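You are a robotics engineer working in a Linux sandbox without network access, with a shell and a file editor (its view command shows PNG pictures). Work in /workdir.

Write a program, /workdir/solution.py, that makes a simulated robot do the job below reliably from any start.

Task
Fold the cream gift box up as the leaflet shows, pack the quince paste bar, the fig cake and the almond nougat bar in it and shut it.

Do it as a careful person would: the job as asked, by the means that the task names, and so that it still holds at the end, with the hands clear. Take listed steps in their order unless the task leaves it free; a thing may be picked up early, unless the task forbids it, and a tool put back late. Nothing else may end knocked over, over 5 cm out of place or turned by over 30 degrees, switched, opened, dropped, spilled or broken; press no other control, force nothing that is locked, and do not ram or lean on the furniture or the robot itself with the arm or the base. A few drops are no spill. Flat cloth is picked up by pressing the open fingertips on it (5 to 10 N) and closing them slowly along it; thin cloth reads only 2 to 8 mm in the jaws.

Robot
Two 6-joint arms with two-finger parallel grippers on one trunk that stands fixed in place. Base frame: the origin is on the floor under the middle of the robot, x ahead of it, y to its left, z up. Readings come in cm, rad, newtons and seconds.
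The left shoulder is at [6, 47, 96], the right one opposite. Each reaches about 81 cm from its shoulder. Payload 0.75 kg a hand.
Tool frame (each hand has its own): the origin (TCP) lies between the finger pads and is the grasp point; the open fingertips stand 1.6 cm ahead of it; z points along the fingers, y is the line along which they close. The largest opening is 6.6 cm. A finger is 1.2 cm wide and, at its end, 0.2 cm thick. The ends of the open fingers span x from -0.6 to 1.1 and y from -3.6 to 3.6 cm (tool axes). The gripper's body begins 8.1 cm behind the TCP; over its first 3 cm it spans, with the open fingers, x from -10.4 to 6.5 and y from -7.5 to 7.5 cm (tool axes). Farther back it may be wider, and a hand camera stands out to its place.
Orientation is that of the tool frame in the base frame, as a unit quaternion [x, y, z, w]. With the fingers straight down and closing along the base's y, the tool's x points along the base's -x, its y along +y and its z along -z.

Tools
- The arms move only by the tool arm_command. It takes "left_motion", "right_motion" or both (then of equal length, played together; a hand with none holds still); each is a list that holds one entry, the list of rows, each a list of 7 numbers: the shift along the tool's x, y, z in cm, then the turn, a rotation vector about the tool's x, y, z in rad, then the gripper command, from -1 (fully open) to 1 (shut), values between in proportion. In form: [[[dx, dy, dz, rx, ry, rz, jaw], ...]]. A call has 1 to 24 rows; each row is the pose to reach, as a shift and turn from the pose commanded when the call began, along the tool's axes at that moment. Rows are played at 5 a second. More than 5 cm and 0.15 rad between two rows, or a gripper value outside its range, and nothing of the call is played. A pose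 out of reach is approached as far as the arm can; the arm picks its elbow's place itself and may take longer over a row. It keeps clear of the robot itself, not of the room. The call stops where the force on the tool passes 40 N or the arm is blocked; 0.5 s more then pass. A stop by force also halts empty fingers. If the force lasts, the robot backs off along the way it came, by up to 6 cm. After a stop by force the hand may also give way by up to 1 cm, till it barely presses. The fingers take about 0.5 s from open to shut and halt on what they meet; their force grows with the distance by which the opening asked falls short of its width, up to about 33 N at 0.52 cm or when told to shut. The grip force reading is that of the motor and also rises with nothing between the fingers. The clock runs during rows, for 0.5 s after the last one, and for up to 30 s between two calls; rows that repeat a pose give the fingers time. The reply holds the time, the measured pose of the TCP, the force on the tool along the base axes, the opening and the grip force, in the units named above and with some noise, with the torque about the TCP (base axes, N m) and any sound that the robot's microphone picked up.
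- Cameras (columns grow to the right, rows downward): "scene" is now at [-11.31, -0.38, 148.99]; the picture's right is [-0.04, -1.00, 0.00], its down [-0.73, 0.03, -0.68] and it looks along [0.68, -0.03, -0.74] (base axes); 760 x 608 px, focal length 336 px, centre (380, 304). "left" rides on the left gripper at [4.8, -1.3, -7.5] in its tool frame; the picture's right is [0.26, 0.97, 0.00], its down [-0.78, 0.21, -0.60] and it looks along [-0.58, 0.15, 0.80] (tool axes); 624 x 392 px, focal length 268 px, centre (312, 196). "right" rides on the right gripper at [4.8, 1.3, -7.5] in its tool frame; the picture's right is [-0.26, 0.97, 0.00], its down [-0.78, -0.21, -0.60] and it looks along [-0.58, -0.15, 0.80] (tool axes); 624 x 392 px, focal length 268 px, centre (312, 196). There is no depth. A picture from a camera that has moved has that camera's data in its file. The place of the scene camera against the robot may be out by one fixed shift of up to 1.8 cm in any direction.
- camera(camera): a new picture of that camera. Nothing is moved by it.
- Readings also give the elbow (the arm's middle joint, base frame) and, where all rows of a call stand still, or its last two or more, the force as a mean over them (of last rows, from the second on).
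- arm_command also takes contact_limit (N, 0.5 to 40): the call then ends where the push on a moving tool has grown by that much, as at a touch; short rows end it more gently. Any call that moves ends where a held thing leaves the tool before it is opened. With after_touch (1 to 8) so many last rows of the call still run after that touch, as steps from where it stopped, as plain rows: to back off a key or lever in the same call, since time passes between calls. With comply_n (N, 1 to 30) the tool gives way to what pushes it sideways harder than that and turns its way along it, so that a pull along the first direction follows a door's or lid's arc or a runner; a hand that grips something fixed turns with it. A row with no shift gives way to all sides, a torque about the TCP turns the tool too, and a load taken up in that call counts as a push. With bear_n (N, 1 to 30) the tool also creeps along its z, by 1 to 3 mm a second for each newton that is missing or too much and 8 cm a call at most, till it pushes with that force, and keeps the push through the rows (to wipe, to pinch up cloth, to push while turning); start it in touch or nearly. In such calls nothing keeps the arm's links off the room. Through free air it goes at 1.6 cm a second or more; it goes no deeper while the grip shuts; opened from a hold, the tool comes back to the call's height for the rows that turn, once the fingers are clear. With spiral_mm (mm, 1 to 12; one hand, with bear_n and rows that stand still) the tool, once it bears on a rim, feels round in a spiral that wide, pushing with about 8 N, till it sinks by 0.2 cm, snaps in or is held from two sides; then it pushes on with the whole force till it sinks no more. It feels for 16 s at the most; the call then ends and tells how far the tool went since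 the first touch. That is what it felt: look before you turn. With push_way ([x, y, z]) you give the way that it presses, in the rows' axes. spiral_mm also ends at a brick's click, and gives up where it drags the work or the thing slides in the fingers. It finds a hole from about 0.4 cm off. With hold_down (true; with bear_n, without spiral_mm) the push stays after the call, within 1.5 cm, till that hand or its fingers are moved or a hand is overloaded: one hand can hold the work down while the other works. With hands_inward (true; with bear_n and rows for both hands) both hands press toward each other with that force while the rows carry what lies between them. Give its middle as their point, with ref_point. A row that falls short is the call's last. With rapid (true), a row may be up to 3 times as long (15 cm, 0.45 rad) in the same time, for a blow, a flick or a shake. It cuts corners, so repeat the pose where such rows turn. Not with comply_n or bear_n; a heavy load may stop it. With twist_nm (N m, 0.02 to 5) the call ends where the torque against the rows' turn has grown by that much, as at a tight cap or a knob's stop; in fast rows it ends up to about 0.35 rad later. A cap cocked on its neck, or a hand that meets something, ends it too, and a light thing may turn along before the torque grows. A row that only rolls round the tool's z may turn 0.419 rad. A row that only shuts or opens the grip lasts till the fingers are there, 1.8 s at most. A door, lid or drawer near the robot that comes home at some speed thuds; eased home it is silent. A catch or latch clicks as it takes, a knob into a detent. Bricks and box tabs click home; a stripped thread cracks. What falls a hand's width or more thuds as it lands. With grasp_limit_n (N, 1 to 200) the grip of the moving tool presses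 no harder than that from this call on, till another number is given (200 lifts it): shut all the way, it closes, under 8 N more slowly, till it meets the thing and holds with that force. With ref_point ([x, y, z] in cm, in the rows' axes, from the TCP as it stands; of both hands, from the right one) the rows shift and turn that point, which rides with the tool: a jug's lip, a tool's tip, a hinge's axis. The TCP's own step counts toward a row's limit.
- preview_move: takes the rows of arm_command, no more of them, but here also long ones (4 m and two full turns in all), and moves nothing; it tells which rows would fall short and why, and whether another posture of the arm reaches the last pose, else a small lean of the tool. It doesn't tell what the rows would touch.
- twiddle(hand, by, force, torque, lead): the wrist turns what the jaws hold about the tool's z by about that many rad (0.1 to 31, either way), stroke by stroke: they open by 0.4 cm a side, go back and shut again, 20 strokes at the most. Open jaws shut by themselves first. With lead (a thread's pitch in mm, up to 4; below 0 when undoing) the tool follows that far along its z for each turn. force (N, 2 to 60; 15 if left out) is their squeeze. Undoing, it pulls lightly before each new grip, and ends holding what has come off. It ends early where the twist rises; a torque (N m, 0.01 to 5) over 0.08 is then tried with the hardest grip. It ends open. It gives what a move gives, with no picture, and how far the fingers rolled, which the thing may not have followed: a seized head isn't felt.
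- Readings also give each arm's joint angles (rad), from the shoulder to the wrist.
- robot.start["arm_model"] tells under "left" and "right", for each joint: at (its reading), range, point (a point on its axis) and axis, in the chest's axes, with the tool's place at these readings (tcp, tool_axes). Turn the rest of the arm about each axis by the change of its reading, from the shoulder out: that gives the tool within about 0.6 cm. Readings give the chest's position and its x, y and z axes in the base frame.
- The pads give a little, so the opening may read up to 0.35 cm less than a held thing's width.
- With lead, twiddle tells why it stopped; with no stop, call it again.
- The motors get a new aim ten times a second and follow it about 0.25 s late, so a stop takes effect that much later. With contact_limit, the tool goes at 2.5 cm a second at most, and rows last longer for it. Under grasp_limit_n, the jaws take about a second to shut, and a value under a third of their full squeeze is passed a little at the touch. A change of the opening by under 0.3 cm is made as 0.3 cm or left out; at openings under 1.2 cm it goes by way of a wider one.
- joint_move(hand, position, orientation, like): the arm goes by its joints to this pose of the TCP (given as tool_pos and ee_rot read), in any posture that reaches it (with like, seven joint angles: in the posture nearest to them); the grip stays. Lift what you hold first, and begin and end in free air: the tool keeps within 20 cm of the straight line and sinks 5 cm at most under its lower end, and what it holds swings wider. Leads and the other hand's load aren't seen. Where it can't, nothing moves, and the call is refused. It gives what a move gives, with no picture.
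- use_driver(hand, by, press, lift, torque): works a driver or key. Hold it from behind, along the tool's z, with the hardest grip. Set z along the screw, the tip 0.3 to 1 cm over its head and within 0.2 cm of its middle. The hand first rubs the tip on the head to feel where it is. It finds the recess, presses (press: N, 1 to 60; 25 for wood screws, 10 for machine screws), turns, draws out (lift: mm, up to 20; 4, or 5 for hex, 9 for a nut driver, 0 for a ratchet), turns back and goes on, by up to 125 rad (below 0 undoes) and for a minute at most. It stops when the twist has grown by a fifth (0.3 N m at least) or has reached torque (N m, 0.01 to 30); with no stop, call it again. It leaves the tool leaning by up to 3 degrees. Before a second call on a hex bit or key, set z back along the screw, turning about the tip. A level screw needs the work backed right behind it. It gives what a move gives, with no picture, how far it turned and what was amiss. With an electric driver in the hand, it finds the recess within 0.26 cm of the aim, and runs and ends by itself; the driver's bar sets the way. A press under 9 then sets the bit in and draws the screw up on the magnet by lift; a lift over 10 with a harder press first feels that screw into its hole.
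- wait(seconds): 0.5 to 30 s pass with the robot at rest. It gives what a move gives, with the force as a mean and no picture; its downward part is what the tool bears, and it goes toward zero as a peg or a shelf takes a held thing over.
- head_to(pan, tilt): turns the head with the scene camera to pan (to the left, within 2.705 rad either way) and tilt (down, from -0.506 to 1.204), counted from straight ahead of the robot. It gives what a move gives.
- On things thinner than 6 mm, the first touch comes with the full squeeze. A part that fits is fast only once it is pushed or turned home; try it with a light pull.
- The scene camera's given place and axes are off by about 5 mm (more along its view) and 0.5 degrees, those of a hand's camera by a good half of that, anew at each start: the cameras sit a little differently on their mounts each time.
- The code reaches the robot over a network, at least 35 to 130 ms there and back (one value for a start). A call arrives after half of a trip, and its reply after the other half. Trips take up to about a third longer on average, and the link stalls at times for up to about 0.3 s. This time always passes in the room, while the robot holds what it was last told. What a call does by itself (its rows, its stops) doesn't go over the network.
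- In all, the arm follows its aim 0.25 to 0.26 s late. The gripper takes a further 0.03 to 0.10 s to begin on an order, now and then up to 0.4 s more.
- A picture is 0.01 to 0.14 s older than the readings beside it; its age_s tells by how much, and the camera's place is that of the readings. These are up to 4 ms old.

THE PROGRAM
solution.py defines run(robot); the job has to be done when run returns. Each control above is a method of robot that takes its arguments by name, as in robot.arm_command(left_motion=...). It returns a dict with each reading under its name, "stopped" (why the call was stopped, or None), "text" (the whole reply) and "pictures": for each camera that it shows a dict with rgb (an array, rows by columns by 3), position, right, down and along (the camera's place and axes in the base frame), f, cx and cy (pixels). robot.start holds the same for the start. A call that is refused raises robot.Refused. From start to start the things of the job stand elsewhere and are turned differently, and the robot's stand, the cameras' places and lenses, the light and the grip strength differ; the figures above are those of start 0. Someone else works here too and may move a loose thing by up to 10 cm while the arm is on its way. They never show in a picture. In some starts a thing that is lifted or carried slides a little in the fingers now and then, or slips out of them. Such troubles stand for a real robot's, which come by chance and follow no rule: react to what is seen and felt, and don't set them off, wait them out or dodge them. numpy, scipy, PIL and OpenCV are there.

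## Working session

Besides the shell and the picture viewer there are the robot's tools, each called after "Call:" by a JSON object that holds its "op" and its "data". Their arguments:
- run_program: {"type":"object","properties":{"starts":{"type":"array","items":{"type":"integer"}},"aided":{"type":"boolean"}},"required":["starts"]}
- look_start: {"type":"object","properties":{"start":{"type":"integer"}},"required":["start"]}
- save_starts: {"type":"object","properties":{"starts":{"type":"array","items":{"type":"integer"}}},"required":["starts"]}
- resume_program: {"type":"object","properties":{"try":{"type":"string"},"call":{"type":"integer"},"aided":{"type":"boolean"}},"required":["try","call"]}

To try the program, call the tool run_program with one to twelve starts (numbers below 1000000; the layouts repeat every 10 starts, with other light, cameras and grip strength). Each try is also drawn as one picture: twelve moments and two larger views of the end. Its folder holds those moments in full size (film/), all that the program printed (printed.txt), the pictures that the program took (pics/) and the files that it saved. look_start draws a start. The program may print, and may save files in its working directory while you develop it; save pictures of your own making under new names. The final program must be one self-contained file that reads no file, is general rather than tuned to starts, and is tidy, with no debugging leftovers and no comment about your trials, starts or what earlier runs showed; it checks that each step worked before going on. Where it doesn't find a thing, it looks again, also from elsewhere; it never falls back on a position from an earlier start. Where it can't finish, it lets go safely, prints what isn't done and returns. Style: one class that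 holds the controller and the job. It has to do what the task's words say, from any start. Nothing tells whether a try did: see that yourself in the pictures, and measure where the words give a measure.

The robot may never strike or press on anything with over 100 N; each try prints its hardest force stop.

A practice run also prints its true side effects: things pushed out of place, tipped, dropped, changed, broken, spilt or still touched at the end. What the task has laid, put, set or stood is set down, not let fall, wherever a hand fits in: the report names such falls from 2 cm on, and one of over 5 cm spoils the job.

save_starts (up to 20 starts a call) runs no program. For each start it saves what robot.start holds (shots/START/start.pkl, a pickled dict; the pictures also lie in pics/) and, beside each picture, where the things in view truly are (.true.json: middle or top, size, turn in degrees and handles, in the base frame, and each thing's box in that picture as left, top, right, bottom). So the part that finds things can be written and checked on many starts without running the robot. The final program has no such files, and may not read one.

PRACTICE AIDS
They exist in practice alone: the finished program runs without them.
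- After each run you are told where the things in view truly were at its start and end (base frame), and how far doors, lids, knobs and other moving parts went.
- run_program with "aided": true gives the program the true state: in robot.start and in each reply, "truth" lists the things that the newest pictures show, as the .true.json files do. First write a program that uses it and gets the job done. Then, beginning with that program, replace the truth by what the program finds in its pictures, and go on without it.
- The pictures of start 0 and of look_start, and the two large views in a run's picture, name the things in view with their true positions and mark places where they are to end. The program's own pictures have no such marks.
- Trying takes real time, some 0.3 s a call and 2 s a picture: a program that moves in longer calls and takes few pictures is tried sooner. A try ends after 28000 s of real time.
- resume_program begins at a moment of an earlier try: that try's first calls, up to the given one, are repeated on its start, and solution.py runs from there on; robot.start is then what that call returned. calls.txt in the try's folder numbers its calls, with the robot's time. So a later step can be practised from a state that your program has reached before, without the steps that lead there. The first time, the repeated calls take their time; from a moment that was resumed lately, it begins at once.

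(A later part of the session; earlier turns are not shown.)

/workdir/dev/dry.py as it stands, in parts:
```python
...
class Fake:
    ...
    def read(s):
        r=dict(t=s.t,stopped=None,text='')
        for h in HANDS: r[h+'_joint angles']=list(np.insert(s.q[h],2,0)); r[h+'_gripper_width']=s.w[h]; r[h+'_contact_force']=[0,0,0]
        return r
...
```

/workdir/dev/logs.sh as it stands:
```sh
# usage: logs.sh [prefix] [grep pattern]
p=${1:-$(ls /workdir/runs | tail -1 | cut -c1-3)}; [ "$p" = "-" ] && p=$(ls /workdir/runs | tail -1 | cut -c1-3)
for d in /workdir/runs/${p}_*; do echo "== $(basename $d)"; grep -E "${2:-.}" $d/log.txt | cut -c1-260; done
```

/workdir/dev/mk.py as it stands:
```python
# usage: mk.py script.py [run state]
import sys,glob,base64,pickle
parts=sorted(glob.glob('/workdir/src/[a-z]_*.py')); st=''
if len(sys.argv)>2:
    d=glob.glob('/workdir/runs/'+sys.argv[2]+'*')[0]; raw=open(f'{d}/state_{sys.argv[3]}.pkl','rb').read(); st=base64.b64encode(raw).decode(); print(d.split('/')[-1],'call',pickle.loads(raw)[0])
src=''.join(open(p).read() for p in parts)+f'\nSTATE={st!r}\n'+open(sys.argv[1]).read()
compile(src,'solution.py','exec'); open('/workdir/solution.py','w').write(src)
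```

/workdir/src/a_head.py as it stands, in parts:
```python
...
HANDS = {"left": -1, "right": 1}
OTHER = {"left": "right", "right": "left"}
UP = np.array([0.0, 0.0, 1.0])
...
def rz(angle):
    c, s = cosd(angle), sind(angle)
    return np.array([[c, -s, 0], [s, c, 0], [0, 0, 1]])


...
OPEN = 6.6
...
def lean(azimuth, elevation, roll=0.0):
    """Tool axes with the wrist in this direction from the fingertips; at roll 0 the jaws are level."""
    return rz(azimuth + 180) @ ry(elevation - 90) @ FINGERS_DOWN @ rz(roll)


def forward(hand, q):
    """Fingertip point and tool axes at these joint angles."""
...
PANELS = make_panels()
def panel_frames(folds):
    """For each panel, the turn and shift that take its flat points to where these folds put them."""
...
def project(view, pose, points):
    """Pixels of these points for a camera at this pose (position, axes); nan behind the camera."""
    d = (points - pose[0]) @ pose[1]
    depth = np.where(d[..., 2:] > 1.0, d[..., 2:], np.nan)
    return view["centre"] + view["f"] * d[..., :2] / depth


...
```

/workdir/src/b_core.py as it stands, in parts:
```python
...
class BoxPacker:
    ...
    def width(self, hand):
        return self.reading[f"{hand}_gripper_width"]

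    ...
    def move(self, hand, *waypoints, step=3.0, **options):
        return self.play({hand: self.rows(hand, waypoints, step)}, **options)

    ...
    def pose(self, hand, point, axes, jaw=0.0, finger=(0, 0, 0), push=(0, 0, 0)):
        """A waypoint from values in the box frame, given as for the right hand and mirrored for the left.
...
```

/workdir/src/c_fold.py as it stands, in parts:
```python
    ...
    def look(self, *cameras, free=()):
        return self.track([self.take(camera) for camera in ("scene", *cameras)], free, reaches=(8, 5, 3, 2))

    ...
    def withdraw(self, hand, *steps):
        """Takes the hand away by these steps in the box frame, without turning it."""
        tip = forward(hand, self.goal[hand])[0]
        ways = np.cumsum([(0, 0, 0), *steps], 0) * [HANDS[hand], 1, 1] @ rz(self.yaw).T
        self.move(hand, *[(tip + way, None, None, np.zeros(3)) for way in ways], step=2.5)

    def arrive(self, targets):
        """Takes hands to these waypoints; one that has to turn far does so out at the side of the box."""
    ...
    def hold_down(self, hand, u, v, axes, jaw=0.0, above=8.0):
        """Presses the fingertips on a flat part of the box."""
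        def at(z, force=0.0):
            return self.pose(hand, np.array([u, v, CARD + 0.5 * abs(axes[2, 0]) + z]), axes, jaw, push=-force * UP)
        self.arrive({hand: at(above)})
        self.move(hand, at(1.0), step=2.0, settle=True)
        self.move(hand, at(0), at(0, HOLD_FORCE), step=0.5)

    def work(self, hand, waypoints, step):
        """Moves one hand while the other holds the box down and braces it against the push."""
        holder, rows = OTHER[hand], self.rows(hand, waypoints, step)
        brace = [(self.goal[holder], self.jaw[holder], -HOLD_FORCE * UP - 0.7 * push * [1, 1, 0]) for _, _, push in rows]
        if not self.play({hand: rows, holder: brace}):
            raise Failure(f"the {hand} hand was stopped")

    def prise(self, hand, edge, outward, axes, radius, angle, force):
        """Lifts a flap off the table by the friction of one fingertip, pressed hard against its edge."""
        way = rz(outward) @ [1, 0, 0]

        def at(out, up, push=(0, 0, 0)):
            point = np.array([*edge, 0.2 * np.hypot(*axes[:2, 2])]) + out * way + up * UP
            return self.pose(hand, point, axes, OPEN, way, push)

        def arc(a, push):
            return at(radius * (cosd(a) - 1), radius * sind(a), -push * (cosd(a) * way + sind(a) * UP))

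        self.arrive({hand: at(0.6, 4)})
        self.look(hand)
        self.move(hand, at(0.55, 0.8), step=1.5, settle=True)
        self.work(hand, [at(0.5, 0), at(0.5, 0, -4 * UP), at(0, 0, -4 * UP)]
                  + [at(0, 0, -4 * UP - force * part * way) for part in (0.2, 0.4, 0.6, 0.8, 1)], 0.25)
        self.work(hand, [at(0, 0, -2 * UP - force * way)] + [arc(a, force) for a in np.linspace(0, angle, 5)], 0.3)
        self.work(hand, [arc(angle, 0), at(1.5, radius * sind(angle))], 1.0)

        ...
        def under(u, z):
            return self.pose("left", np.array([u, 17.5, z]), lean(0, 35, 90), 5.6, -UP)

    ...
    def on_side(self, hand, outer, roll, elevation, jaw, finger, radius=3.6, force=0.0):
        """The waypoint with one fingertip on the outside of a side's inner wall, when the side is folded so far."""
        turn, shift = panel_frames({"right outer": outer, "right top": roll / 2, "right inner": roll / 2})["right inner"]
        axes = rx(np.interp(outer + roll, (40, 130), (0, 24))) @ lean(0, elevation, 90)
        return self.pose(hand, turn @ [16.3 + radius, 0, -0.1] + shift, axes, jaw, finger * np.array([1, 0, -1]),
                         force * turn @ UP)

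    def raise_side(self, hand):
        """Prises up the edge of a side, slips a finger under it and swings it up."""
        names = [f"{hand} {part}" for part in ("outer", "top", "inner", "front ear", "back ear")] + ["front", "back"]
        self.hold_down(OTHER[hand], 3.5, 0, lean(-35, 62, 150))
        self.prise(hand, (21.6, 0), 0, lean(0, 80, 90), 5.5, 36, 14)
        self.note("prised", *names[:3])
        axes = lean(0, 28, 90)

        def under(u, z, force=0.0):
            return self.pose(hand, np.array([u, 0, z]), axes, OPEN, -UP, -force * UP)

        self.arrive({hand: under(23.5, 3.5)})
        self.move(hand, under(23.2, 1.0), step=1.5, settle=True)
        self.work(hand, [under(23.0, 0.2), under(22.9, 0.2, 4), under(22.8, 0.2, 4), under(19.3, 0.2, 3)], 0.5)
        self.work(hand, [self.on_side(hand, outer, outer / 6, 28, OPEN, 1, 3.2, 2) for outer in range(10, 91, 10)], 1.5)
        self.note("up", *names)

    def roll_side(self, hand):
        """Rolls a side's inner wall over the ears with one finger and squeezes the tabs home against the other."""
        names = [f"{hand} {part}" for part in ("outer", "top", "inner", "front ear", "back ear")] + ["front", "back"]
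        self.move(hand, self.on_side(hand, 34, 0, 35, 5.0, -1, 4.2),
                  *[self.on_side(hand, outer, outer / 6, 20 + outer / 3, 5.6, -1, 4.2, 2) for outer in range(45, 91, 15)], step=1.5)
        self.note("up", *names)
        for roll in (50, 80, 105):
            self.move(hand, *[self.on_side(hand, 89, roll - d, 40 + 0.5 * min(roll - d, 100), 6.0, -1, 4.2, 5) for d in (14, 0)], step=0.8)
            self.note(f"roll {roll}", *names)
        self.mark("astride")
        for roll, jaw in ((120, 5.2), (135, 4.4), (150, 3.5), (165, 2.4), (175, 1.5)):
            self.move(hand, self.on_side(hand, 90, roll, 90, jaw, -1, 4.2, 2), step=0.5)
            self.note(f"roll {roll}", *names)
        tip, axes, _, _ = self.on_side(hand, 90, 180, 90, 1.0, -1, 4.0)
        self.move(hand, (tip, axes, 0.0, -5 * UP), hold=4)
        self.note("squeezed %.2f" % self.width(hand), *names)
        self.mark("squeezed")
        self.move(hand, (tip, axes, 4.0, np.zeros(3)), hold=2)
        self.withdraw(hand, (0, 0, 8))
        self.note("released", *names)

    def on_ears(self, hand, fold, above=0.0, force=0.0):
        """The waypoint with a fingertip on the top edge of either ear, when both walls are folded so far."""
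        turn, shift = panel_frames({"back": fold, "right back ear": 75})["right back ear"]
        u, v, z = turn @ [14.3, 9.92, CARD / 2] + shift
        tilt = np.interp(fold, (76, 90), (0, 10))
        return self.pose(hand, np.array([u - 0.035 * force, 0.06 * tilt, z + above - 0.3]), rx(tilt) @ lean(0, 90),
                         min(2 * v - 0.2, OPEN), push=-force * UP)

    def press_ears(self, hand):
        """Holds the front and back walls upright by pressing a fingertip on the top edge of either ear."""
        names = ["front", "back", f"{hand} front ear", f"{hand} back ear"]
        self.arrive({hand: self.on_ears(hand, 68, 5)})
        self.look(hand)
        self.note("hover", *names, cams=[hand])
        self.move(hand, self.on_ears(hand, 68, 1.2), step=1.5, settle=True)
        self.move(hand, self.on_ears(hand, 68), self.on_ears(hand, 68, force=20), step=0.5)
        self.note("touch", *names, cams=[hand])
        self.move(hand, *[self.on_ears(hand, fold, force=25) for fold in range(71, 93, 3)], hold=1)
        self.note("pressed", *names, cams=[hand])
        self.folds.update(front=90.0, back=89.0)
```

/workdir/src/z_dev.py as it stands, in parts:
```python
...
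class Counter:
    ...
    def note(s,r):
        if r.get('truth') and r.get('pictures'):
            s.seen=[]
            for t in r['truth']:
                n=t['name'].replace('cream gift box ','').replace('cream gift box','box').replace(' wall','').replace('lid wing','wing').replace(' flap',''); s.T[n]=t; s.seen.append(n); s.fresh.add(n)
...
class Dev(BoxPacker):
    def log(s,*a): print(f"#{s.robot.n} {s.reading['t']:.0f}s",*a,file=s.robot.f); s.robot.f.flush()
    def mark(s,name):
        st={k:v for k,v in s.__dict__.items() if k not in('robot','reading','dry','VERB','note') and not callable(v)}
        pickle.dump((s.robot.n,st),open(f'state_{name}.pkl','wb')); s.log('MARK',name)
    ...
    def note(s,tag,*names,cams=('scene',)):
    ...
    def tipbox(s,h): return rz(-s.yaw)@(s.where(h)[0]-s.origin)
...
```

View /workdir/v/b.png

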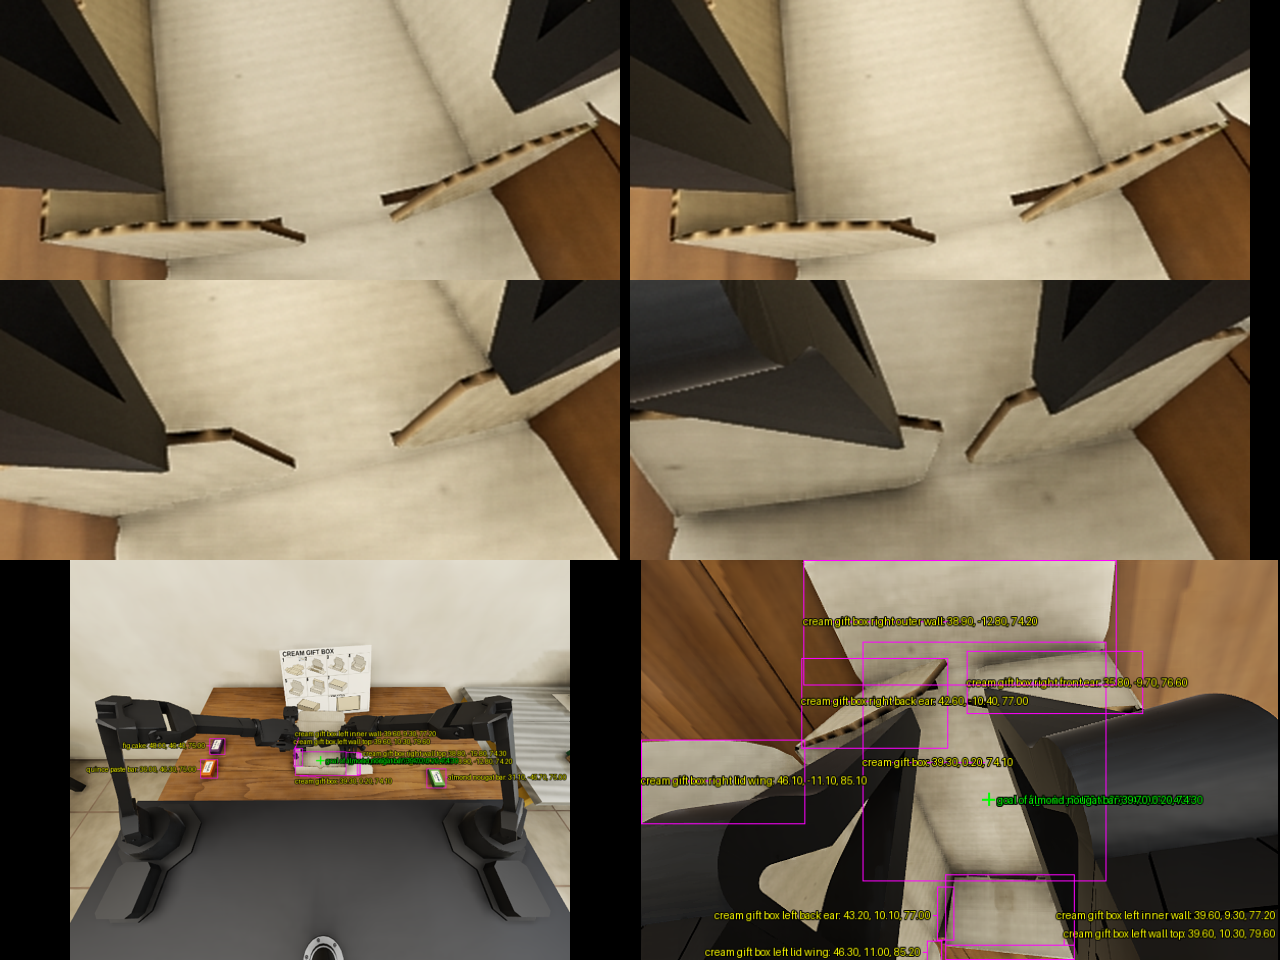

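```bash
cd /workdir && cat runs/040_start7/pics/278_right.json | head -c 900; echo; cat > dev/ov.py <<'E'
# overlay: ov.py run pic state "folds" "origin,yaw" [fit names]
import sys,glob,json,pickle
from PIL import Image
exec(''.join(open(f'/workdir/src/{n}.py').read() for n in ('a_head','b_core'))); np.set_printoptions(precision=2,suppress=True,linewidth=200)
def load(run,pic,state):
    d=glob.glob(f'/workdir/runs/{run}*')[0]; st=pickle.load(open(f'{d}/state_{state}.pkl','rb'))[1]
    return d,st
def draw(rgb,view,pose,folds,S=2):
    im=cv2.resize(rgb,None,fx=S,fy=S,interpolation=cv2.INTER_CUBIC); fr=panel_frames(folds)
    for n,p in PANELS.items():
        P=p[3]@fr[n][0].T+fr[n][1]
        for a,b in zip(P,np.roll(P,1,0)):
            px=project(view,pose,np.linspace(a,b,12)); px=px[np.isfinite(px).all(1)]
            if len(px)>1: cv2.polylines(im,[np.int32(((px+0.5)*S-0.5)*8)],False,(255,0,0),1,cv2.LINE_AA,3)
    return im
E
python3 - <<'E'
exec(open('/workdir/dev/ov.py').read())
d,st=load('040','', 'pressed'); j=json.load(open(d+'/pics/278_right.json'))
D=pickle.load(open(d+'/data.pkl','rb'))
q=[x for x in D if x[0]=='right'][-1][2]
print(q, st['aim']['right'], st['goal']['right']-st['offset']['right'])
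O=np.array([38.8,0.4,74]); Y=-89
for lab,qq in (('meas',q+st['offset']['right']),('goal',st['goal']['right'])):
    t,A=forward('right',qq); print(lab,rz(-Y)@(t-O),'\n',rz(-Y)@A, st['jaw'])
E
```

```text
{"position": [35.73, -13.71, 86.94], "right": [-0.9505, 0.2304, -0.2082], "down": [0.0458, 0.7671, 0.64], "along": [0.3071, 0.5988, -0.7396], "f": 267.5, "cx": 312.0, "cy": 196.0, "age_s": 0.025}
[ 0.93  0.64  1.55 -0.22  0.82 -0.53] [ 0.94  0.67  1.58 -0.23  0.81 -0.53] [ 0.94  0.65  1.54 -0.24  0.81 -0.53]
meas [10.85 -0.31  4.33] 
 [[ 1.   -0.04  0.  ]
 [-0.04 -0.99  0.16]
 [-0.   -0.16 -0.99]] {'left': 5.0, 'right': 2.6684229718686074}
goal [10.76  0.01  3.98] 
 [[ 1.   -0.02  0.  ]
 [-0.02 -0.98  0.17]
 [-0.   -0.17 -0.98]] {'left': 5.0, 'right': 2.6684229718686074}
```

```bash
cd /workdir && python3 - <<'E'
p='src/c_fold.py'; s=open(p).read()
s=s.replace("np.array([u - 0.035 * force, 0.06 * tilt, z + above - 0.3])","np.array([u - 0.035 * force, bias, z + above - 0.3])")
s=s.replace("def on_ears(self, hand, fold, above=0.0, force=0.0):","def on_ears(self, hand, fold, bias, above=0.0, force=0.0):")
old=s[s.index("    def press_ears"):]
new='''    def press_ears(self, hand, bias=0.65):
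        """Holds the front and back walls upright by pressing a fingertip on the top edge of either ear."""
        names = ["front", "back", f"{hand} front ear", f"{hand} back ear"]
        self.arrive({hand: self.on_ears(hand, 68, bias, 5)})
        self.look(hand)
        self.move(hand, self.on_ears(hand, 68, bias, 1.2), step=1.5, settle=True)
        self.move(hand, self.on_ears(hand, 68, bias), self.on_ears(hand, 68, bias, force=20), step=0.5)
        self.note("touch", *names, cams=[hand])
        self.move(hand, *[self.on_ears(hand, fold, bias, force=25) for fold in range(71, 90, 3)], hold=1)
        self.note("pressed", *names, cams=[hand])
        self.folds.update(front=90.0, back=89.0)
'''
s=s.replace(old,new); open(p,'w').write(s)
E
cat > dev/s13.py <<'E'
def script(b):
    b.press_ears('right'); b.log('tip',b.tipbox('right'),b.width('right')); b.mark('pressed')
    b.roll_side('left'); b.mark('rolled')
    b.withdraw('right',(0,0,8)); b.note('free','front','back','left outer','left top','left inner')
E
python3 dev/mk.py dev/s13.py 040 up && CHECK=0 python3 dev/dry.py | tail -3
```

```text
040_start7 call 224
dry ok, calls 62 time 35
```

Call:
{"op": "resume_program", "data": {"try": "040_start7", "call": 224, "aided": true}}

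```text
start 7: the program ran to its end; ended at 422 s after 36 calls; force stops 0; side effects: none; picture: runs/041_start7/film.png
truly, at the start (base frame, cm): cream gift box middle [37.3, -10.1, 74.1], turned -60.0 degrees; quince paste bar middle [36.7, 33.9, 75.0], turned -105.0 degrees; cream gift box inside top [37.6, -9.9, 74.3], turned -60.0 degrees; fig cake middle [46.9, 31.6, 75.0], turned 27.0 degrees; almond nougat bar middle [30.0, -37.5, 75.0], turned -171.0 degrees; cream gift box left inner wall middle [27.8, 6.3, 74.1], turned to 0.0 degrees (shut 90.0, open 0.0); cream gift box left wall top middle [29.3, 3.8, 74.1], turned to 0.0 degrees (shut 90.0, open 0.0); cream gift box left back ear middle [38.2, 4.9, 74.1], turned to 0.0 degrees (shut 90.0, open 0.0); cream gift box front wall middle [30.1, -14.3, 74.1], turned to 0.0 degrees (shut 90.0, open 0.0); cream gift box left outer wall middle [30.8, 1.2, 74.1], turned to -0.0 degrees (shut 90.0, open 0.0); cream gift box right front ear middle [36.4, -25.0, 74.1], turned to -0.0 degrees (shut 90.0, open 0.0); cream gift box left lid wing middle [46.2, 8.0, 74.1], turned to 0.0 degrees (shut 90.0, open 0.0); cream gift box right outer wall middle [43.8, -21.3, 74.1], turned to -0.0 degrees (shut 90.0, open 0.0); cream gift box left front ear middle [23.9, -3.4, 74.1], turned to -0.0 degrees (shut 90.0, open 0.0); cream gift box right wall top middle [45.3, -23.9, 74.1], turned to 0.0 degrees (shut 90.0, open 0.0); cream gift box back wall middle [44.6, -5.8, 74.1], turned to -0.0 degrees (shut 90.0, open 0.0)
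truly, at the end (base frame, cm): cream gift box middle [39.1, -6.8, 74.1], turned -88.0 degrees; quince paste bar middle [36.0, 46.3, 75.0], turned -179.0 degrees; cream gift box inside top [39.5, -6.8, 74.3], turned -88.0 degrees; fig cake middle [48.0, 46.4, 75.0], turned 1.0 degrees; almond nougat bar middle [31.1, -45.7, 75.0], turned -180.0 degrees; cream gift box left inner wall middle [38.6, 10.5, 78.5], turned to 31.1 degrees (shut 90.0, open 0.0); cream gift box left wall top middle [38.6, 8.9, 76.1], turned to 8.1 degrees (shut 90.0, open 0.0); cream gift box left outer wall middle [38.7, 6.1, 75.0], turned to 19.4 degrees (shut 90.0, open 0.0); cream gift box left front ear middle [34.5, 3.7, 77.3], turned to 76.0 degrees (shut 90.0, open 0.0); cream gift box left back ear middle [43.3, 3.8, 77.5], turned to 80.5 degrees (shut 90.0, open 0.0); cream gift box lid middle [49.2, -6.5, 84.1], turned to -0.8 degrees (shut 90.0, open 0.0); cream gift box left lid wing middle [48.5, 4.6, 84.5], turned to 16.1 degrees (shut 90.0, open 0.0); cream gift box front wall middle [32.5, -6.9, 76.6], turned to 70.7 degrees (shut 90.0, open 0.0); cream gift box back wall middle [45.9, -6.6, 76.6], turned to 66.6 degrees (shut 90.0, open 0.0); cream gift box right lid wing middle [49.6, -17.6, 84.2], turned to -0.9 degrees (shut 90.0, open 0.0); cream gift box right back ear middle [43.9, -17.2, 77.4], turned to 77.3 degrees (shut 90.0, open 0.0)
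truly, parts that move: cream gift box left inner wall turns from 90 (shut) to 0 (open) degrees: 0 at the start, -0.1 to 62.7 on the way, 31.1 at the end; cream gift box left wall top turns from 90 (shut) to 0 (open) degrees: 0 at the start, 0 to 21.8 on the way, 8.1 at the end; cream gift box left back ear turns from 90 (shut) to 0 (open) degrees: 0 at the start, 0 to 88.9 on the way, 80.5 at the end; cream gift box front wall turns from 90 (shut) to 0 (open) degrees: 0 at the start, 0 to 90.3 on the way, 70.7 at the end; cream gift box left outer wall turns from 90 (shut) to 0 (open) degrees: -0 at the start, -0 to 88.7 on the way, 19.4 at the end; cream gift box right front ear turns from 90 (shut) to 0 (open) degrees: -0 at the start, -0 to 81.3 on the way, 77.5 at the end; cream gift box left lid wing turns from 90 (shut) to 0 (open) degrees: 0 at the start, 0 to 18.4 on the way, 16.1 at the end; cream gift box right outer wall turns from 90 (shut) to 0 (open) degrees: -0 at the start, -0 to 2.1 on the way, 0.2 at the end
```

```bash
cd /workdir && sh dev/logs.sh | tail -42
```

```text
== 041_start7
#230 395s    look 300 err [-0.25 -0.53] -0.3 {}
#233 399s    touch front:66 back:71 Rfe:78 Rbe:91 box [38.7, 0.4, 74.1] -90.0 F [0 0 2] [ 9 -9 23]
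#235 401s    pressed front:90 back:88 Rfe:76 Rbe:90 box [38.7, 0.4, 74.1] -90.0 F [ 0 -1  2] [-3  2 19]
#235 401s tip [10.31  0.36  4.13] 2.9
#235 401s MARK pressed
#237 404s    up Louter:70 Ltop:2 Linner:4 Lfe:82 Lbe:89 front:72 back:92 box [39.1, -3.8, 74.5] -89.0 tilt 2 F [-3 -1 -3] [0 1 9]
#239 406s    roll 50 Louter:42 Ltop:2 Linner:4 Lfe:76 Lbe:81 front:71 back:69 box [39.4, -7.4, 74.1] -88.0 F [-4 -3  2] [0 0 3]
#241 407s    roll 80 Louter:42 Ltop:2 Linner:4 Lfe:76 Lbe:81 front:71 back:69 box [39.4, -7.4, 74.1] -88.0 F [-5 -4  2] [0 0 2]
#243 408s    roll 105 Louter:42 Ltop:2 Linner:4 Lfe:76 Lbe:81 front:71 back:69 box [39.4, -7.4, 74.1] -88.0 F [-5 -3  1] [0 0 3]
#243 408s MARK astride
#245 410s    roll 120 Louter:40 Ltop:2 Linner:4 Lfe:76 Lbe:81 front:71 back:69 box [39.4, -7.4, 74.1] -88.0 F [-7 -4  3] [0 0 2]
#247 411s    roll 135 Louter:28 Ltop:8 Linner:9 Lfe:76 Lbe:81 front:71 back:69 box [39.5, -7.5, 74.1] -88.0 F [0 0 4] [0 0 1]
#249 412s    roll 150 Louter:18 Ltop:16 Linner:17 Lfe:76 Lbe:81 front:71 back:69 box [39.5, -7.6, 74.1] -87.0 F [0 0 5] [0 0 2]
#251 414s    roll 165 Louter:10 Ltop:20 Linner:29 Lfe:76 Lbe:81 front:71 back:68 box [39.5, -7.5, 74.1] -88.0 F [3 0 5] [0 0 2]
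#253 415s    roll 175 Louter:6 Ltop:22 Linner:42 Lfe:76 Lbe:81 front:71 back:68 box [39.1, -6.8, 74.1] -89.0 F [2 1 3] [0 0 1]
#255 416s    squeezed 0.20 Louter:5 Ltop:21 Linner:63 Lfe:76 Lbe:80 front:71 back:67 box [38.9, -6.0, 74.2] -89.0 F [ 7  4 -3] [1 0 2]
#255 416s MARK squeezed
#258 419s    released Louter:19 Ltop:8 Linner:31 Lfe:76 Lbe:80 front:71 back:67 box [39.1, -6.8, 74.1] -88.0 F [ 0  0 -5] [0 0 1]
#258 419s MARK rolled
#260 422s    free front:71 back:67 Louter:19 Ltop:8 Linner:31 box [39.1, -6.8, 74.1] -88.0 F [ 0  0 -4] [ 0  0 -4]
```

```bash
cd /workdir && python3 - <<'E'
p='src/c_fold.py'; s=open(p).read()
old=s[s.index("    def raise_side"):s.index("    def on_ears")]
new='''    def raise_side(self, hand):
        """Scoops up the edge of a side with one finger and swings the side upright."""
        names = [f"{hand} {part}" for part in ("outer", "top", "inner", "front ear", "back ear")] + ["front", "back"]

        def at(u, z, elevation=80, inward=0.0, down=0.0):
            return self.pose(hand, np.array([u, 0, z]), lean(0, elevation, 90), OPEN, (1, 0, -1), (-inward, 0, -down))

        self.hold_down(OTHER[hand], 3.5, 0, lean(-35, 62, 150))
        self.arrive({hand: at(22.2, 4)})
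        self.look(hand)
        self.move(hand, at(22.2, 0.8), step=1.5, settle=True)
        self.work(hand, [at(22.1, 0), at(22.1, 0, down=4), at(21.6, 0, down=4)]
                  + [at(21.6, 0, 80, inward, 4) for inward in (3, 6, 9, 12, 14)], 0.25)
        self.work(hand, [at(21.6, 0, 80, 14, 2), at(21.6, 0, 80, 14), at(21.5, 1.0, 80, 14), at(21.3, 1.7, 64, 11, 2),
                         at(21.2, 2.0, 46, 6), at(21.0, 2.0, 28, 2), at(19.2, 1.8, 28)], 0.3)
        self.note("scooped", *names[:3])
        self.work(hand, [self.on_side(hand, outer, outer / 6, 28, OPEN, 1, 3.2, 2) for outer in range(20, 91, 10)], 1.5)
        self.note("up", *names)
        self.work(hand, [self.on_side(hand, outer, 0, 28, OPEN, 1, 3.2) for outer in (70, 50, 35)]
                  + [self.on_side(hand, 30, 0, 35, OPEN, 1, 9.5), self.on_side(hand, 34, 0, 35, 5.0, -1, 7.5)], 2.5)
        self.folds[f"{hand} outer"] = 43.0

    def roll_side(self, hand):
        """Pushes a side upright with one finger and bends its inner wall level."""
        names = [f"{hand} {part}" for part in ("outer", "top", "inner", "front ear", "back ear")] + ["front", "back"]
        self.work(hand, [self.on_side(hand, 34, 0, 35, 5.0, -1, 4.2)]
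                  + [self.on_side(hand, outer, outer / 6, 20 + outer / 3, 5.6, -1, 4.2, 2) for outer in range(45, 91, 15)], 1.5)
        self.work(hand, [self.on_side(hand, 87, roll, 40 + roll / 2, 6.2, -1, 4.2, 5) for roll in range(30, 91, 15)], 0.8)
        self.folds.update({f"{hand} outer": 86.0, f"{hand} top": 45.0, f"{hand} inner": 45.0,
                           f"{hand} front ear": 88.0, f"{hand} back ear": 88.0})
        self.note("level", *names)

    def lock_side(self, hand):
        """Rolls the inner wall down over the ears and squeezes its tabs home against the other finger."""
        names = [f"{hand} {part}" for part in ("outer", "top", "inner", "front ear", "back ear")] + ["front", "back"]
        for roll, jaw, force in ((105, 6.0, 5), (120, 5.2, 2), (135, 4.4, 2), (150, 3.5, 2), (165, 2.4, 2), (175, 1.5, 2)):
            self.move(hand, self.on_side(hand, 90, roll, 90, jaw, -1, 4.2, force), step=0.5)
            if roll in (120, 150, 175): self.note(f"roll {roll}", *names)
        tip, axes, _, _ = self.on_side(hand, 90, 180, 90, 1.0, -1, 4.0)
        self.move(hand, (tip, axes, 0.0, -5 * UP), hold=4)
        self.note("squeezed %.2f" % self.width(hand), *names)
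        self.mark("squeezed")
        self.move(hand, (tip, axes, 4.0, np.zeros(3)), hold=2)
        self.withdraw(hand, (0, 0, 8))
        self.note("released", *names)

'''
s=s.replace(old,new); open(p,'w').write(s)
E
cat > dev/s13.py <<'E'
def script(b):
    b.raise_side('left'); b.mark('up'); b.roll_side('left'); b.mark('level')
    b.withdraw('right',(2,-1,9)); b.note('alone','front','back','left outer','left top','left inner')
    b.press_ears('right'); b.log('tip',b.tipbox('right'),b.width('right')); b.mark('pressed')
    b.lock_side('left'); b.mark('rolled')
    b.withdraw('right',(0,0,8)); b.note('free','front','back','left outer','left top','left inner')
E
python3 dev/mk.py dev/s13.py 040 clear && python3 dev/dry.py | cut -c1-220
```

```text
040_start7 call 202
#209 raise_side 3 L.f+|left inner:0.6@2
#210 raise_side 12 L.f+|left inner:-0.1@7 L.f-|left top:0.7@3 L.f-|left inner:0.7@3 L.f-|left outer:0.7@7
#221 roll_side 11 L.f-|left inner:-0.0@3 L.f+|left inner:-0.1@9
#234 press_ears 3 R.f-|right back ear:0.6@2
#235 press_ears 7 R.f-|right back ear:-0.2@3 R.f+|right front ear:-0.3@3
#239 press_ears 7 R.f-|right back ear:-0.1@1 R.f+|right front ear:0.1@5 L.rail|R.d405:1.8@1
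#243 lock_side 3 R.rail|right wing:-0.6@1 R.rail|lid:-0.5@1 L.f-|left inner:-0.4@1 R.rail|tuck:-0.3@1 L.d405|tuck:0.4@1 L.rail|R.d405:0.6@2
#244 lock_side 3 R.rail|right wing:-0.6@1 L.f-|left inner:-0.7@2 R.rail|lid:-0.5@1 R.rail|tuck:-0.3@1 L.d405|tuck:0.4@1 L.f+|left outer:0.3@2
#248 lock_side 3 L.f-|left inner:-0.7@2 R.rail|right wing:-0.6@1 R.rail|lid:-0.5@1 R.rail|tuck:-0.3@1 L.f+|left outer:0.1@2 L.f+|left top:0.1@2
#249 lock_side 2 L.f-|left inner:-0.9@1 R.rail|right wing:-0.6@1 R.rail|lid:-0.5@1 R.rail|tuck:-0.3@1 L.f+|left outer:0.0@1 L.f+|left top:0.0@1
#253 lock_side 2 L.f-|left inner:-1.0@1 R.rail|right wing:-0.6@1 R.rail|lid:-0.5@1 R.rail|tuck:-0.3@1 L.f+|left outer:-0.1@1 L.f+|left top:-0.1@1
#254 lock_side 1 L.f-|left inner:-1.0@0 R.rail|right wing:-0.6@0 R.rail|lid:-0.5@0 R.rail|tuck:-0.3@0 L.f+|left outer:-0.3@0 L.f+|left top:-0.3@0
#258 lock_side 2 L.f-|left inner:-1.0@1 L.f+|left outer:-0.9@1 L.f+|left top:-0.9@1 R.rail|right wing:-0.6@1 R.rail|lid:-0.5@1 L.f+|left inner:-0.5@1
#262 lock_side 1 L.f-|left inner:-1.1@0 R.rail|right wing:-0.6@0 R.rail|lid:-0.5@0 R.rail|tuck:-0.3@0 L.d405|left wing:0.2@0 L.d405|lid:0.4@0
#263 lock_side/withdraw 5 L.f-|left inner:-0.6@1 R.rail|right wing:-0.6@1 R.rail|lid:-0.5@1 R.rail|tuck:-0.3@1 L.d405|tuck:0.4@1
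#267 withdraw 9 R.rail|right wing:-0.6@1 R.rail|lid:-0.5@1 R.rail|tuck:-0.5@5 R.f-|right back ear:-0.1@1 R.f+|right front ear:0.1@1
dry ok, calls 68 time 69
```

Call:
{"op": "resume_program", "data": {"try": "040_start7", "call": 202, "aided": true}}

```text
start 7: the program ran to its end; ended at 413 s after 54 calls; force stops 0; side effects: none; picture: runs/042_start7/film.png
truly, at the start (base frame, cm): cream gift box middle [37.3, -10.1, 74.1], turned -60.0 degrees; quince paste bar middle [36.7, 33.9, 75.0], turned -105.0 degrees; cream gift box inside top [37.6, -9.9, 74.3], turned -60.0 degrees; fig cake middle [46.9, 31.6, 75.0], turned 27.0 degrees; almond nougat bar middle [30.0, -37.5, 75.0], turned -171.0 degrees; cream gift box left inner wall middle [27.8, 6.3, 74.1], turned to 0.0 degrees (shut 90.0, open 0.0); cream gift box left wall top middle [29.3, 3.8, 74.1], turned to 0.0 degrees (shut 90.0, open 0.0); cream gift box left back ear middle [38.2, 4.9, 74.1], turned to 0.0 degrees (shut 90.0, open 0.0); cream gift box front wall middle [30.1, -14.3, 74.1], turned to 0.0 degrees (shut 90.0, open 0.0); cream gift box left outer wall middle [30.8, 1.2, 74.1], turned to -0.0 degrees (shut 90.0, open 0.0); cream gift box right front ear middle [36.4, -25.0, 74.1], turned to -0.0 degrees (shut 90.0, open 0.0); cream gift box left lid wing middle [46.2, 8.0, 74.1], turned to 0.0 degrees (shut 90.0, open 0.0); cream gift box right outer wall middle [43.8, -21.3, 74.1], turned to -0.0 degrees (shut 90.0, open 0.0); cream gift box left front ear middle [23.9, -3.4, 74.1], turned to -0.0 degrees (shut 90.0, open 0.0); cream gift box right wall top middle [45.3, -23.9, 74.1], turned to 0.0 degrees (shut 90.0, open 0.0); cream gift box back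 wall middle [44.6, -5.8, 74.1], turned to -0.0 degrees (shut 90.0, open 0.0)
truly, at the end (base frame, cm): cream gift box middle [38.7, 0.4, 74.1], turned -90.0 degrees; quince paste bar middle [36.0, 46.3, 75.0], turned -179.0 degrees; cream gift box inside top [39.1, 0.4, 74.3], turned -90.0 degrees; fig cake middle [48.0, 46.4, 75.0], turned 1.0 degrees; almond nougat bar middle [31.1, -45.7, 75.0], turned -180.0 degrees; cream gift box left lid wing middle [47.2, 11.5, 84.8], turned to 18.3 degrees (shut 90.0, open 0.0); cream gift box left back ear middle [42.8, 10.8, 77.4], turned to 80.8 degrees (shut 90.0, open 0.0); cream gift box left front ear middle [34.3, 11.0, 77.3], turned to 76.4 degrees (shut 90.0, open 0.0); cream gift box right lid wing middle [47.9, -10.6, 84.6], turned to 0.0 degrees (shut 90.0, open 0.0); cream gift box right back ear middle [43.0, -10.1, 77.4], turned to 77.7 degrees (shut 90.0, open 0.0); cream gift box right front ear middle [34.5, -10.1, 77.3], turned to 77.9 degrees (shut 90.0, open 0.0); cream gift box left outer wall middle [38.6, 13.4, 74.2], turned to 0.0 degrees (shut 90.0, open 0.0); cream gift box left wall top middle [38.5, 16.4, 74.2], turned to -0.0 degrees (shut 90.0, open 0.0); cream gift box lid middle [47.8, 0.5, 84.5], turned to 3.5 degrees (shut 90.0, open 0.0); cream gift box right outer wall middle [38.8, -12.6, 74.2], turned to 0.0 degrees (shut 90.0, open 0.0); cream gift box left inner wall middle [38.5, 19.3, 74.2], turned to 0.0 degrees (shut 90.0, open 0.0)
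truly, parts that move: cream gift box left inner wall turns from 90 (shut) to 0 (open) degrees: 0 at the start, -0.1 to 0 on the way, 0 at the end; cream gift box left wall top turns from 90 (shut) to 0 (open) degrees: 0 at the start, -0.3 to 0.3 on the way, -0 at the end; cream gift box left back ear turns from 90 (shut) to 0 (open) degrees: 0 at the start, 0 to 88.7 on the way, 80.8 at the end; cream gift box front wall turns from 90 (shut) to 0 (open) degrees: 0 at the start, 0 to 66.8 on the way, 66.7 at the end; cream gift box left outer wall turns from 90 (shut) to 0 (open) degrees: -0 at the start, -0 to 0.2 on the way, 0 at the end; cream gift box right front ear turns from 90 (shut) to 0 (open) degrees: -0 at the start, -0 to 80.1 on the way, 77.9 at the end; cream gift box left lid wing turns from 90 (shut) to 0 (open) degrees: 0 at the start, 0 to 18.4 on the way, 18.3 at the end; cream gift box right outer wall turns from 90 (shut) to 0 (open) degrees: -0 at the start, -0 to 0.1 on the way, 0 at the end
```

```bash
cd /workdir && sh dev/logs.sh | tail -42
```

```text
== 042_start7
#210 356s    look 274 err [-0.38 -0.29] -1.1 {}
#215 367s    scooped Louter:0 Ltop:0 Linner:0 box [38.7, 0.4, 74.1] -90.0 F [-1 -4  4] [ 4 -2 22]
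#219 370s    up Louter:0 Ltop:0 Linner:? Lfe:76 Lbe:81 front:67 back:64 box [38.7, 0.4, 74.1] -90.0 F [-3 -4  2] [ 4 -2 20]
#220 374s MARK up
#223 379s    level Louter:0 Ltop:0 Linner:0 Lfe:76 Lbe:81 front:67 back:64 box [38.7, 0.4, 74.1] -90.0 F [-5 -3  1] [ 4 -2 22]
#223 379s MARK level
#225 381s    alone front:67 back:~62 Louter:0 Ltop:0 Linner:0 box [38.7, 0.4, 74.1] -90.0 F [-4 -3  2] [-6  4 -4]
#231 392s    look 204 err [-0.35 -0.57] -0.3 {}
#234 396s    touch front:~64 back:~67 Rfe:80 Rbe:88 box [38.7, 0.4, 74.1] -90.0 F [-1 -1  0] [10 -9 24]
#236 398s    pressed front:~85 back:~83 Rfe:77 Rbe:85 box [38.7, 0.4, 74.2] -90.0 F [-1 -1  1] [-3  2 19]
#236 398s tip [10.51  0.37  4.18] 2.92
#236 398s MARK pressed
#241 401s    roll 120 Louter:0 Ltop:0 Linner:? Lfe:76 Lbe:81 front:~85 back:~83 box [38.7, 0.4, 74.2] -90.0 F [-5 -3  2] [-3  2 19]
#244 403s    roll 150 Louter:0 Ltop:0 Linner:0 Lfe:79 Lbe:81 front:~86 back:~83 box [38.7, 0.4, 74.2] -90.0 F [1 0 2] [-1  1 19]
#247 406s    roll 175 Louter:0 Ltop:0 Linner:0 Lfe:83 Lbe:83 front:~86 back:~83 box [38.7, 0.4, 74.2] -90.0 F [1 0 3] [ 0  1 17]
#249 408s    squeezed 0.22 Louter:0 Ltop:0 Linner:0 Lfe:89 Lbe:89 front:~88 back:~82 box [38.6, 0.4, 74.2] -89.0 F [ 7  6 -5] [ 0  1 19]
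#249 408s MARK squeezed
#254 410s    released Louter:0 Ltop:? Linner:? Lfe:76 Lbe:81 front:~86 back:~83 box [38.7, 0.4, 74.2] -90.0 F [ 0  1 -4] [ 0  1 18]
#254 410s MARK rolled
#256 413s    free front:~67 back:~69 Louter:0 Ltop:0 Linner:0 box [38.7, 0.4, 74.1] -90.0 F [ 1  0 -5] [ 0  0 -5]
```

```bash
cd /workdir && cat > dev/tr.py <<'E'
# tr.py run state hand [slice]: tip positions in the box frame after each play
import sys; exec(open('/workdir/dev/ov.py').read())
d,st=load(sys.argv[1],'',sys.argv[2]); h=sys.argv[3]; D=[x for x in pickle.load(open(d+'/data.pkl','rb')) if x[0]==h]
B=rz(-st['yaw'])
for x in eval('D[%s]'%(sys.argv[4] if len(sys.argv)>4 else ':')):
    t,A=forward(h,x[2]+st['offset'][h]); A=B@A; t=B@(t-st['origin']); j=3.3*A[:,1]*np.sign(A[0,1]*HANDS[h])
    print('tip',t,'outer finger',t+j,'el %.0f'%np.degrees(np.arcsin(-A[2,2])),'push',B@x[5],'F',np.round(B@x[3]))
E
python3 dev/tr.py 042 up left :6; echo; python3 dev/tr.py 040 up left -26:-17; ls runs/042_start7/pics | grep png | head -5
```

```text
tip [-19.    -0.43   4.22] outer finger [-22.26  -0.41   3.7 ] el 81 push [0. 0. 0.] F [-4. -6.  3.]
tip [-19.06  -0.02   1.42] outer finger [-22.31  -0.01   0.85] el 80 push [0. 0. 0.] F [1. 1. 3.]
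tip [-18.33   0.03   0.59] outer finger [-21.58  -0.04   0.01] el 80 push [14. -0. -4.] F [-16.  -7.   9.]
tip [-17.71   0.13   4.71] outer finger [-19.26   0.1    1.8 ] el 28 push [0. 0. 0.] F [-2. -4.  4.]
tip [-8.14 -1.01 11.87] outer finger [-9.71 -0.16  9.1 ] el 27 push [ 1.93  0.   -0.52] F [-4. -5.  3.]
tip [-23.22   0.02   5.33] outer finger [-25.13  -0.01   2.63] el 35 push [0. 0. 0.] F [ 0. -5.  3.]

tip [-41.18 -11.19  24.79] outer finger [-44.28 -10.07  24.81] el 84 push [0. 0. 0.] F [1. 6. 2.]
tip [-41.06 -11.44  24.71] outer finger [-44.16 -10.31  24.72] el 85 push [0. 0. 0.] F [-1. -2. -2.]
tip [-19.05  -0.39   4.31] outer finger [-22.31  -0.39   3.79] el 81 push [0. 0. 0.] F [-4. -5.  3.]
tip [-18.9   -0.05   1.43] outer finger [-22.15  -0.03   0.87] el 80 push [0. 0. 0.] F [1. 2. 3.]
tip [-18.31  -0.1    0.54] outer finger [-21.56  -0.14  -0.03] el 80 push [14.  0. -4.] F [-15.  -7.   6.]
tip [-17.45   0.03   3.45] outer finger [-20.7    0.     2.87] el 80 push [11.33  0.   -8.23] F [-9.  0. -3.]
tip [-19.99   0.12   3.81] outer finger [-23.24   0.11   3.24] el 80 push [0. 0. 0.] F [ 5.  7. -5.]
tip [-22.13  -2.9   14.01] outer finger [-25.37  -2.93  13.44] el 80 push [0. 0. 0.] F [ 5.  5. -3.]
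tip [-22.05  -2.94  13.87] outer finger [-23.61  -2.97  10.96] el 28 push [0. 0. 0.] F [-0.  1.  2.]
247_scene.png
254_scene.png
255_left.png
260_scene.png
262_scene.png
```

```bash
cd /workdir && python3 - <<'E'
p='src/c_fold.py'; s=open(p).read()
old=s[s.index("        def at(u, z, elevation=80"):s.index("        self.note(\"up\", *names)\n        self.work(hand, [self.on_side(hand, outer, 0, 28")]
new='''        def under(u, z, force=0.0):
            return self.pose(hand, np.array([u, 0, z]), lean(0, 28, 90), OPEN, -UP, -force * UP)

        self.hold_down(OTHER[hand], 3.5, 0, lean(-35, 62, 150))
        self.prise(hand, (21.6, 0), 0, lean(0, 80, 90), 5.7, 50, 14)
        self.note("prised", *names[:3])
        self.arrive({hand: under(23.5, 3.5)})
        self.move(hand, under(23.2, 1.0), step=1.5, settle=True)
        self.work(hand, [under(23.0, 0.2), under(22.9, 0.2, 4), under(22.8, 0.2, 4), under(19.3, 0.2, 3)], 0.5)
        self.work(hand, [self.on_side(hand, outer, outer / 6, 28, OPEN, 1, 3.2, 2) for outer in range(10, 91, 10)], 1.5)
'''
s=s.replace(old,new).replace("Scoops up the edge of a side with one finger and swings the side upright.","Prises up the edge of a side, slips a finger under it and swings the side upright.")
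s=s.replace("self.arrive({hand: at(0.6, 4)})","self.arrive({hand: at(0.9, 4)})").replace("at(0.55, 0.8), step","at(0.85, 0.8), step").replace("[at(0.5, 0), at(0.5, 0, -4 * UP),","[at(0.8, 0), at(0.8, 0, -4 * UP),")
open(p,'w').write(s)
E
python3 dev/mk.py dev/s13.py 040 clear && CHECK=0 python3 dev/dry.py | cut -c1-220
```

```text
040_start7 call 202
dry ok, calls 73 time 79
```

Call:
{"op": "resume_program", "data": {"try": "040_start7", "call": 202, "aided": true}}

```text
start 7: the program ran to its end; ended at 423 s after 53 calls; force stops 0; side effects: gift left side is still touched; gift left inner is still touched; picture: runs/043_start7/film.png
truly, at the start (base frame, cm): cream gift box middle [37.3, -10.1, 74.1], turned -60.0 degrees; quince paste bar middle [36.7, 33.9, 75.0], turned -105.0 degrees; cream gift box inside top [37.6, -9.9, 74.3], turned -60.0 degrees; fig cake middle [46.9, 31.6, 75.0], turned 27.0 degrees; almond nougat bar middle [30.0, -37.5, 75.0], turned -171.0 degrees; cream gift box left inner wall middle [27.8, 6.3, 74.1], turned to 0.0 degrees (shut 90.0, open 0.0); cream gift box left wall top middle [29.3, 3.8, 74.1], turned to 0.0 degrees (shut 90.0, open 0.0); cream gift box left back ear middle [38.2, 4.9, 74.1], turned to 0.0 degrees (shut 90.0, open 0.0); cream gift box front wall middle [30.1, -14.3, 74.1], turned to 0.0 degrees (shut 90.0, open 0.0); cream gift box left outer wall middle [30.8, 1.2, 74.1], turned to -0.0 degrees (shut 90.0, open 0.0); cream gift box right front ear middle [36.4, -25.0, 74.1], turned to -0.0 degrees (shut 90.0, open 0.0); cream gift box left lid wing middle [46.2, 8.0, 74.1], turned to 0.0 degrees (shut 90.0, open 0.0); cream gift box right outer wall middle [43.8, -21.3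, 74.1], turned to -0.0 degrees (shut 90.0, open 0.0); cream gift box left front ear middle [23.9, -3.4, 74.1], turned to -0.0 degrees (shut 90.0, open 0.0); cream gift box right wall top middle [45.3, -23.9, 74.1], turned to 0.0 degrees (shut 90.0, open 0.0); cream gift box back wall middle [44.6, -5.8, 74.1], turned to -0.0 degrees (shut 90.0, open 0.0)
truly, at the end (base frame, cm): cream gift box middle [38.8, 1.5, 76.7], turned -89.0 degrees; quince paste bar middle [36.0, 46.3, 75.0], turned -179.0 degrees; cream gift box inside top [39.2, 1.5, 76.9], turned -89.0 degrees; fig cake middle [48.0, 46.4, 75.0], turned 1.0 degrees; almond nougat bar middle [31.1, -45.7, 75.0], turned -180.0 degrees; cream gift box left inner wall middle [38.7, 9.2, 84.0], turned to 100.5 degrees (shut 90.0, open 0.0); cream gift box left wall top middle [38.6, 11.6, 84.8], turned to 17.8 degrees (shut 90.0, open 0.0); cream gift box left outer wall middle [38.6, 11.6, 81.9], turned to 74.9 degrees (shut 90.0, open 0.0); cream gift box left front ear middle [35.0, 10.7, 81.9], turned to 86.3 degrees (shut 90.0, open 0.0); cream gift box left back ear middle [42.2, 10.8, 81.9], turned to 86.3 degrees (shut 90.0, open 0.0); cream gift box right lid wing middle [46.0, -11.8, 84.7], turned to -0.2 degrees (shut 90.0, open 0.0); cream gift box left lid wing middle [45.1, 9.7, 90.1], turned to 18.3 degrees (shut 90.0, open 0.0); cream gift box lid middle [45.8, -0.9, 87.2], turned to 3.1 degrees (shut 90.0, open 0.0); cream gift box right back ear middle [42.6, -9.3, 77.0], turned to 77.4 degrees (shut 90.0, open 0.0); cream gift box right front ear middle [35.2, -9.7, 76.9], turned to 71.4 degrees (shut 90.0, open 0.0); cream gift box front wall middle [32.7, 0.8, 79.3], turned to 81.7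 degrees (shut 90.0, open 0.0)
truly, parts that move: cream gift box left inner wall turns from 90 (shut) to 0 (open) degrees: 0 at the start, -0.1 to 136.1 on the way, 100.5 at the end; cream gift box left wall top turns from 90 (shut) to 0 (open) degrees: 0 at the start, -1.8 to 34.9 on the way, 17.8 at the end; cream gift box left back ear turns from 90 (shut) to 0 (open) degrees: 0 at the start, 0 to 91.4 on the way, 86.3 at the end; cream gift box front wall turns from 90 (shut) to 0 (open) degrees: 0 at the start, 0 to 81.8 on the way, 81.7 at the end; cream gift box left outer wall turns from 90 (shut) to 0 (open) degrees: -0 at the start, -0 to 90.6 on the way, 74.9 at the end; cream gift box right front ear turns from 90 (shut) to 0 (open) degrees: -0 at the start, -0 to 79.8 on the way, 71.4 at the end; cream gift box left lid wing turns from 90 (shut) to 0 (open) degrees: 0 at the start, 0 to 18.4 on the way, 18.3 at the end; cream gift box right outer wall turns from 90 (shut) to 0 (open) degrees: -0 at the start, -0 to 21.6 on the way, 21.6 at the end
```

```bash
cd /workdir && sh dev/logs.sh | tail -42
```

```text
== 043_start7
#210 356s    look 279 err [-0.35 -0.38] -1.1 {}
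#215 368s    prised Louter:0 Ltop:1 Linner:12 box [38.7, 0.4, 74.1] -90.0 F [ 5  7 -3] [ 3  0 20]
#222 381s    up Louter:83 Ltop:10 Linner:22 Lfe:86 Lbe:86 front:67 back:64 box [38.7, 0.4, 74.1] -90.0 F [-4 -3  3] [ 4 -2 19]
#223 384s MARK up
#226 389s    level Louter:90 Ltop:17 Linner:76 Lfe:91 Lbe:91 front:67 back:64 box [38.7, 0.4, 74.1] -90.0 F [-5 -4  4] [ 0  0 21]
#226 389s MARK level
#228 392s    alone front:67 back:64 Louter:90 Ltop:17 Linner:76 box [38.7, 0.4, 74.1] -90.0 F [-5 -4  3] [-6  5 -5]
#234 403s    look 208 err [-0.34 -0.6 ] -0.4 {}
#237 406s    touch front:~64 back:~67 Rfe:80 Rbe:89 box [38.8, 0.3, 74.1] -90.0 F [-2 -1  3] [ 10 -10  22]
#239 408s    pressed front:~87 back:~83 Rfe:78 Rbe:87 box [38.8, 0.3, 74.1] -90.0 F [-2  0  3] [-2  2 21]
#239 408s tip [10.44  0.37  4.1 ] 2.9
#239 408s MARK pressed
#242 411s    roll 120 Louter:90 Ltop:15 Linner:103 Lfe:90 Lbe:90 front:~87 back:~83 box [38.8, 0.3, 74.1] -90.0 F [-3 -1  3] [-2  3 19]
#245 414s    roll 150 Louter:85 Ltop:-2 Linner:132 Lfe:89 Lbe:89 front:~87 back:~83 box [38.8, 0.4, 74.1] -90.0 F [ 0 -2 13] [-2  2 19]
#248 416s    roll 175 Louter:88 Ltop:2 Linner:136 Lfe:90 Lbe:89 front:~87 back:~83 box [38.8, 0.4, 74.1] -90.0 F [6 0 9] [-1  0 19]
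#250 417s    squeezed 1.76 Louter:91 Ltop:35 Linner:132 Lfe:90 Lbe:90 front:~87 back:~83 box [38.7, 0.6, 74.1] -89.0 F [8 5 0] [-1  1 20]
#250 417s MARK squeezed
#253 420s    released Louter:89 Ltop:22 Linner:129 Lfe:89 Lbe:89 front:~83 back:~82 box [38.7, 1.1, 77.9] -89.0 tilt 22 F [ 2  1 -5] [ 0  1 17]
#253 420s MARK rolled
#255 423s    free front:82 back:~79 Louter:75 Ltop:18 Linner:100 box [38.8, 1.5, 76.7] -89.0 tilt 14 F [ 0  1 -5] [ 0  0 -4]
```

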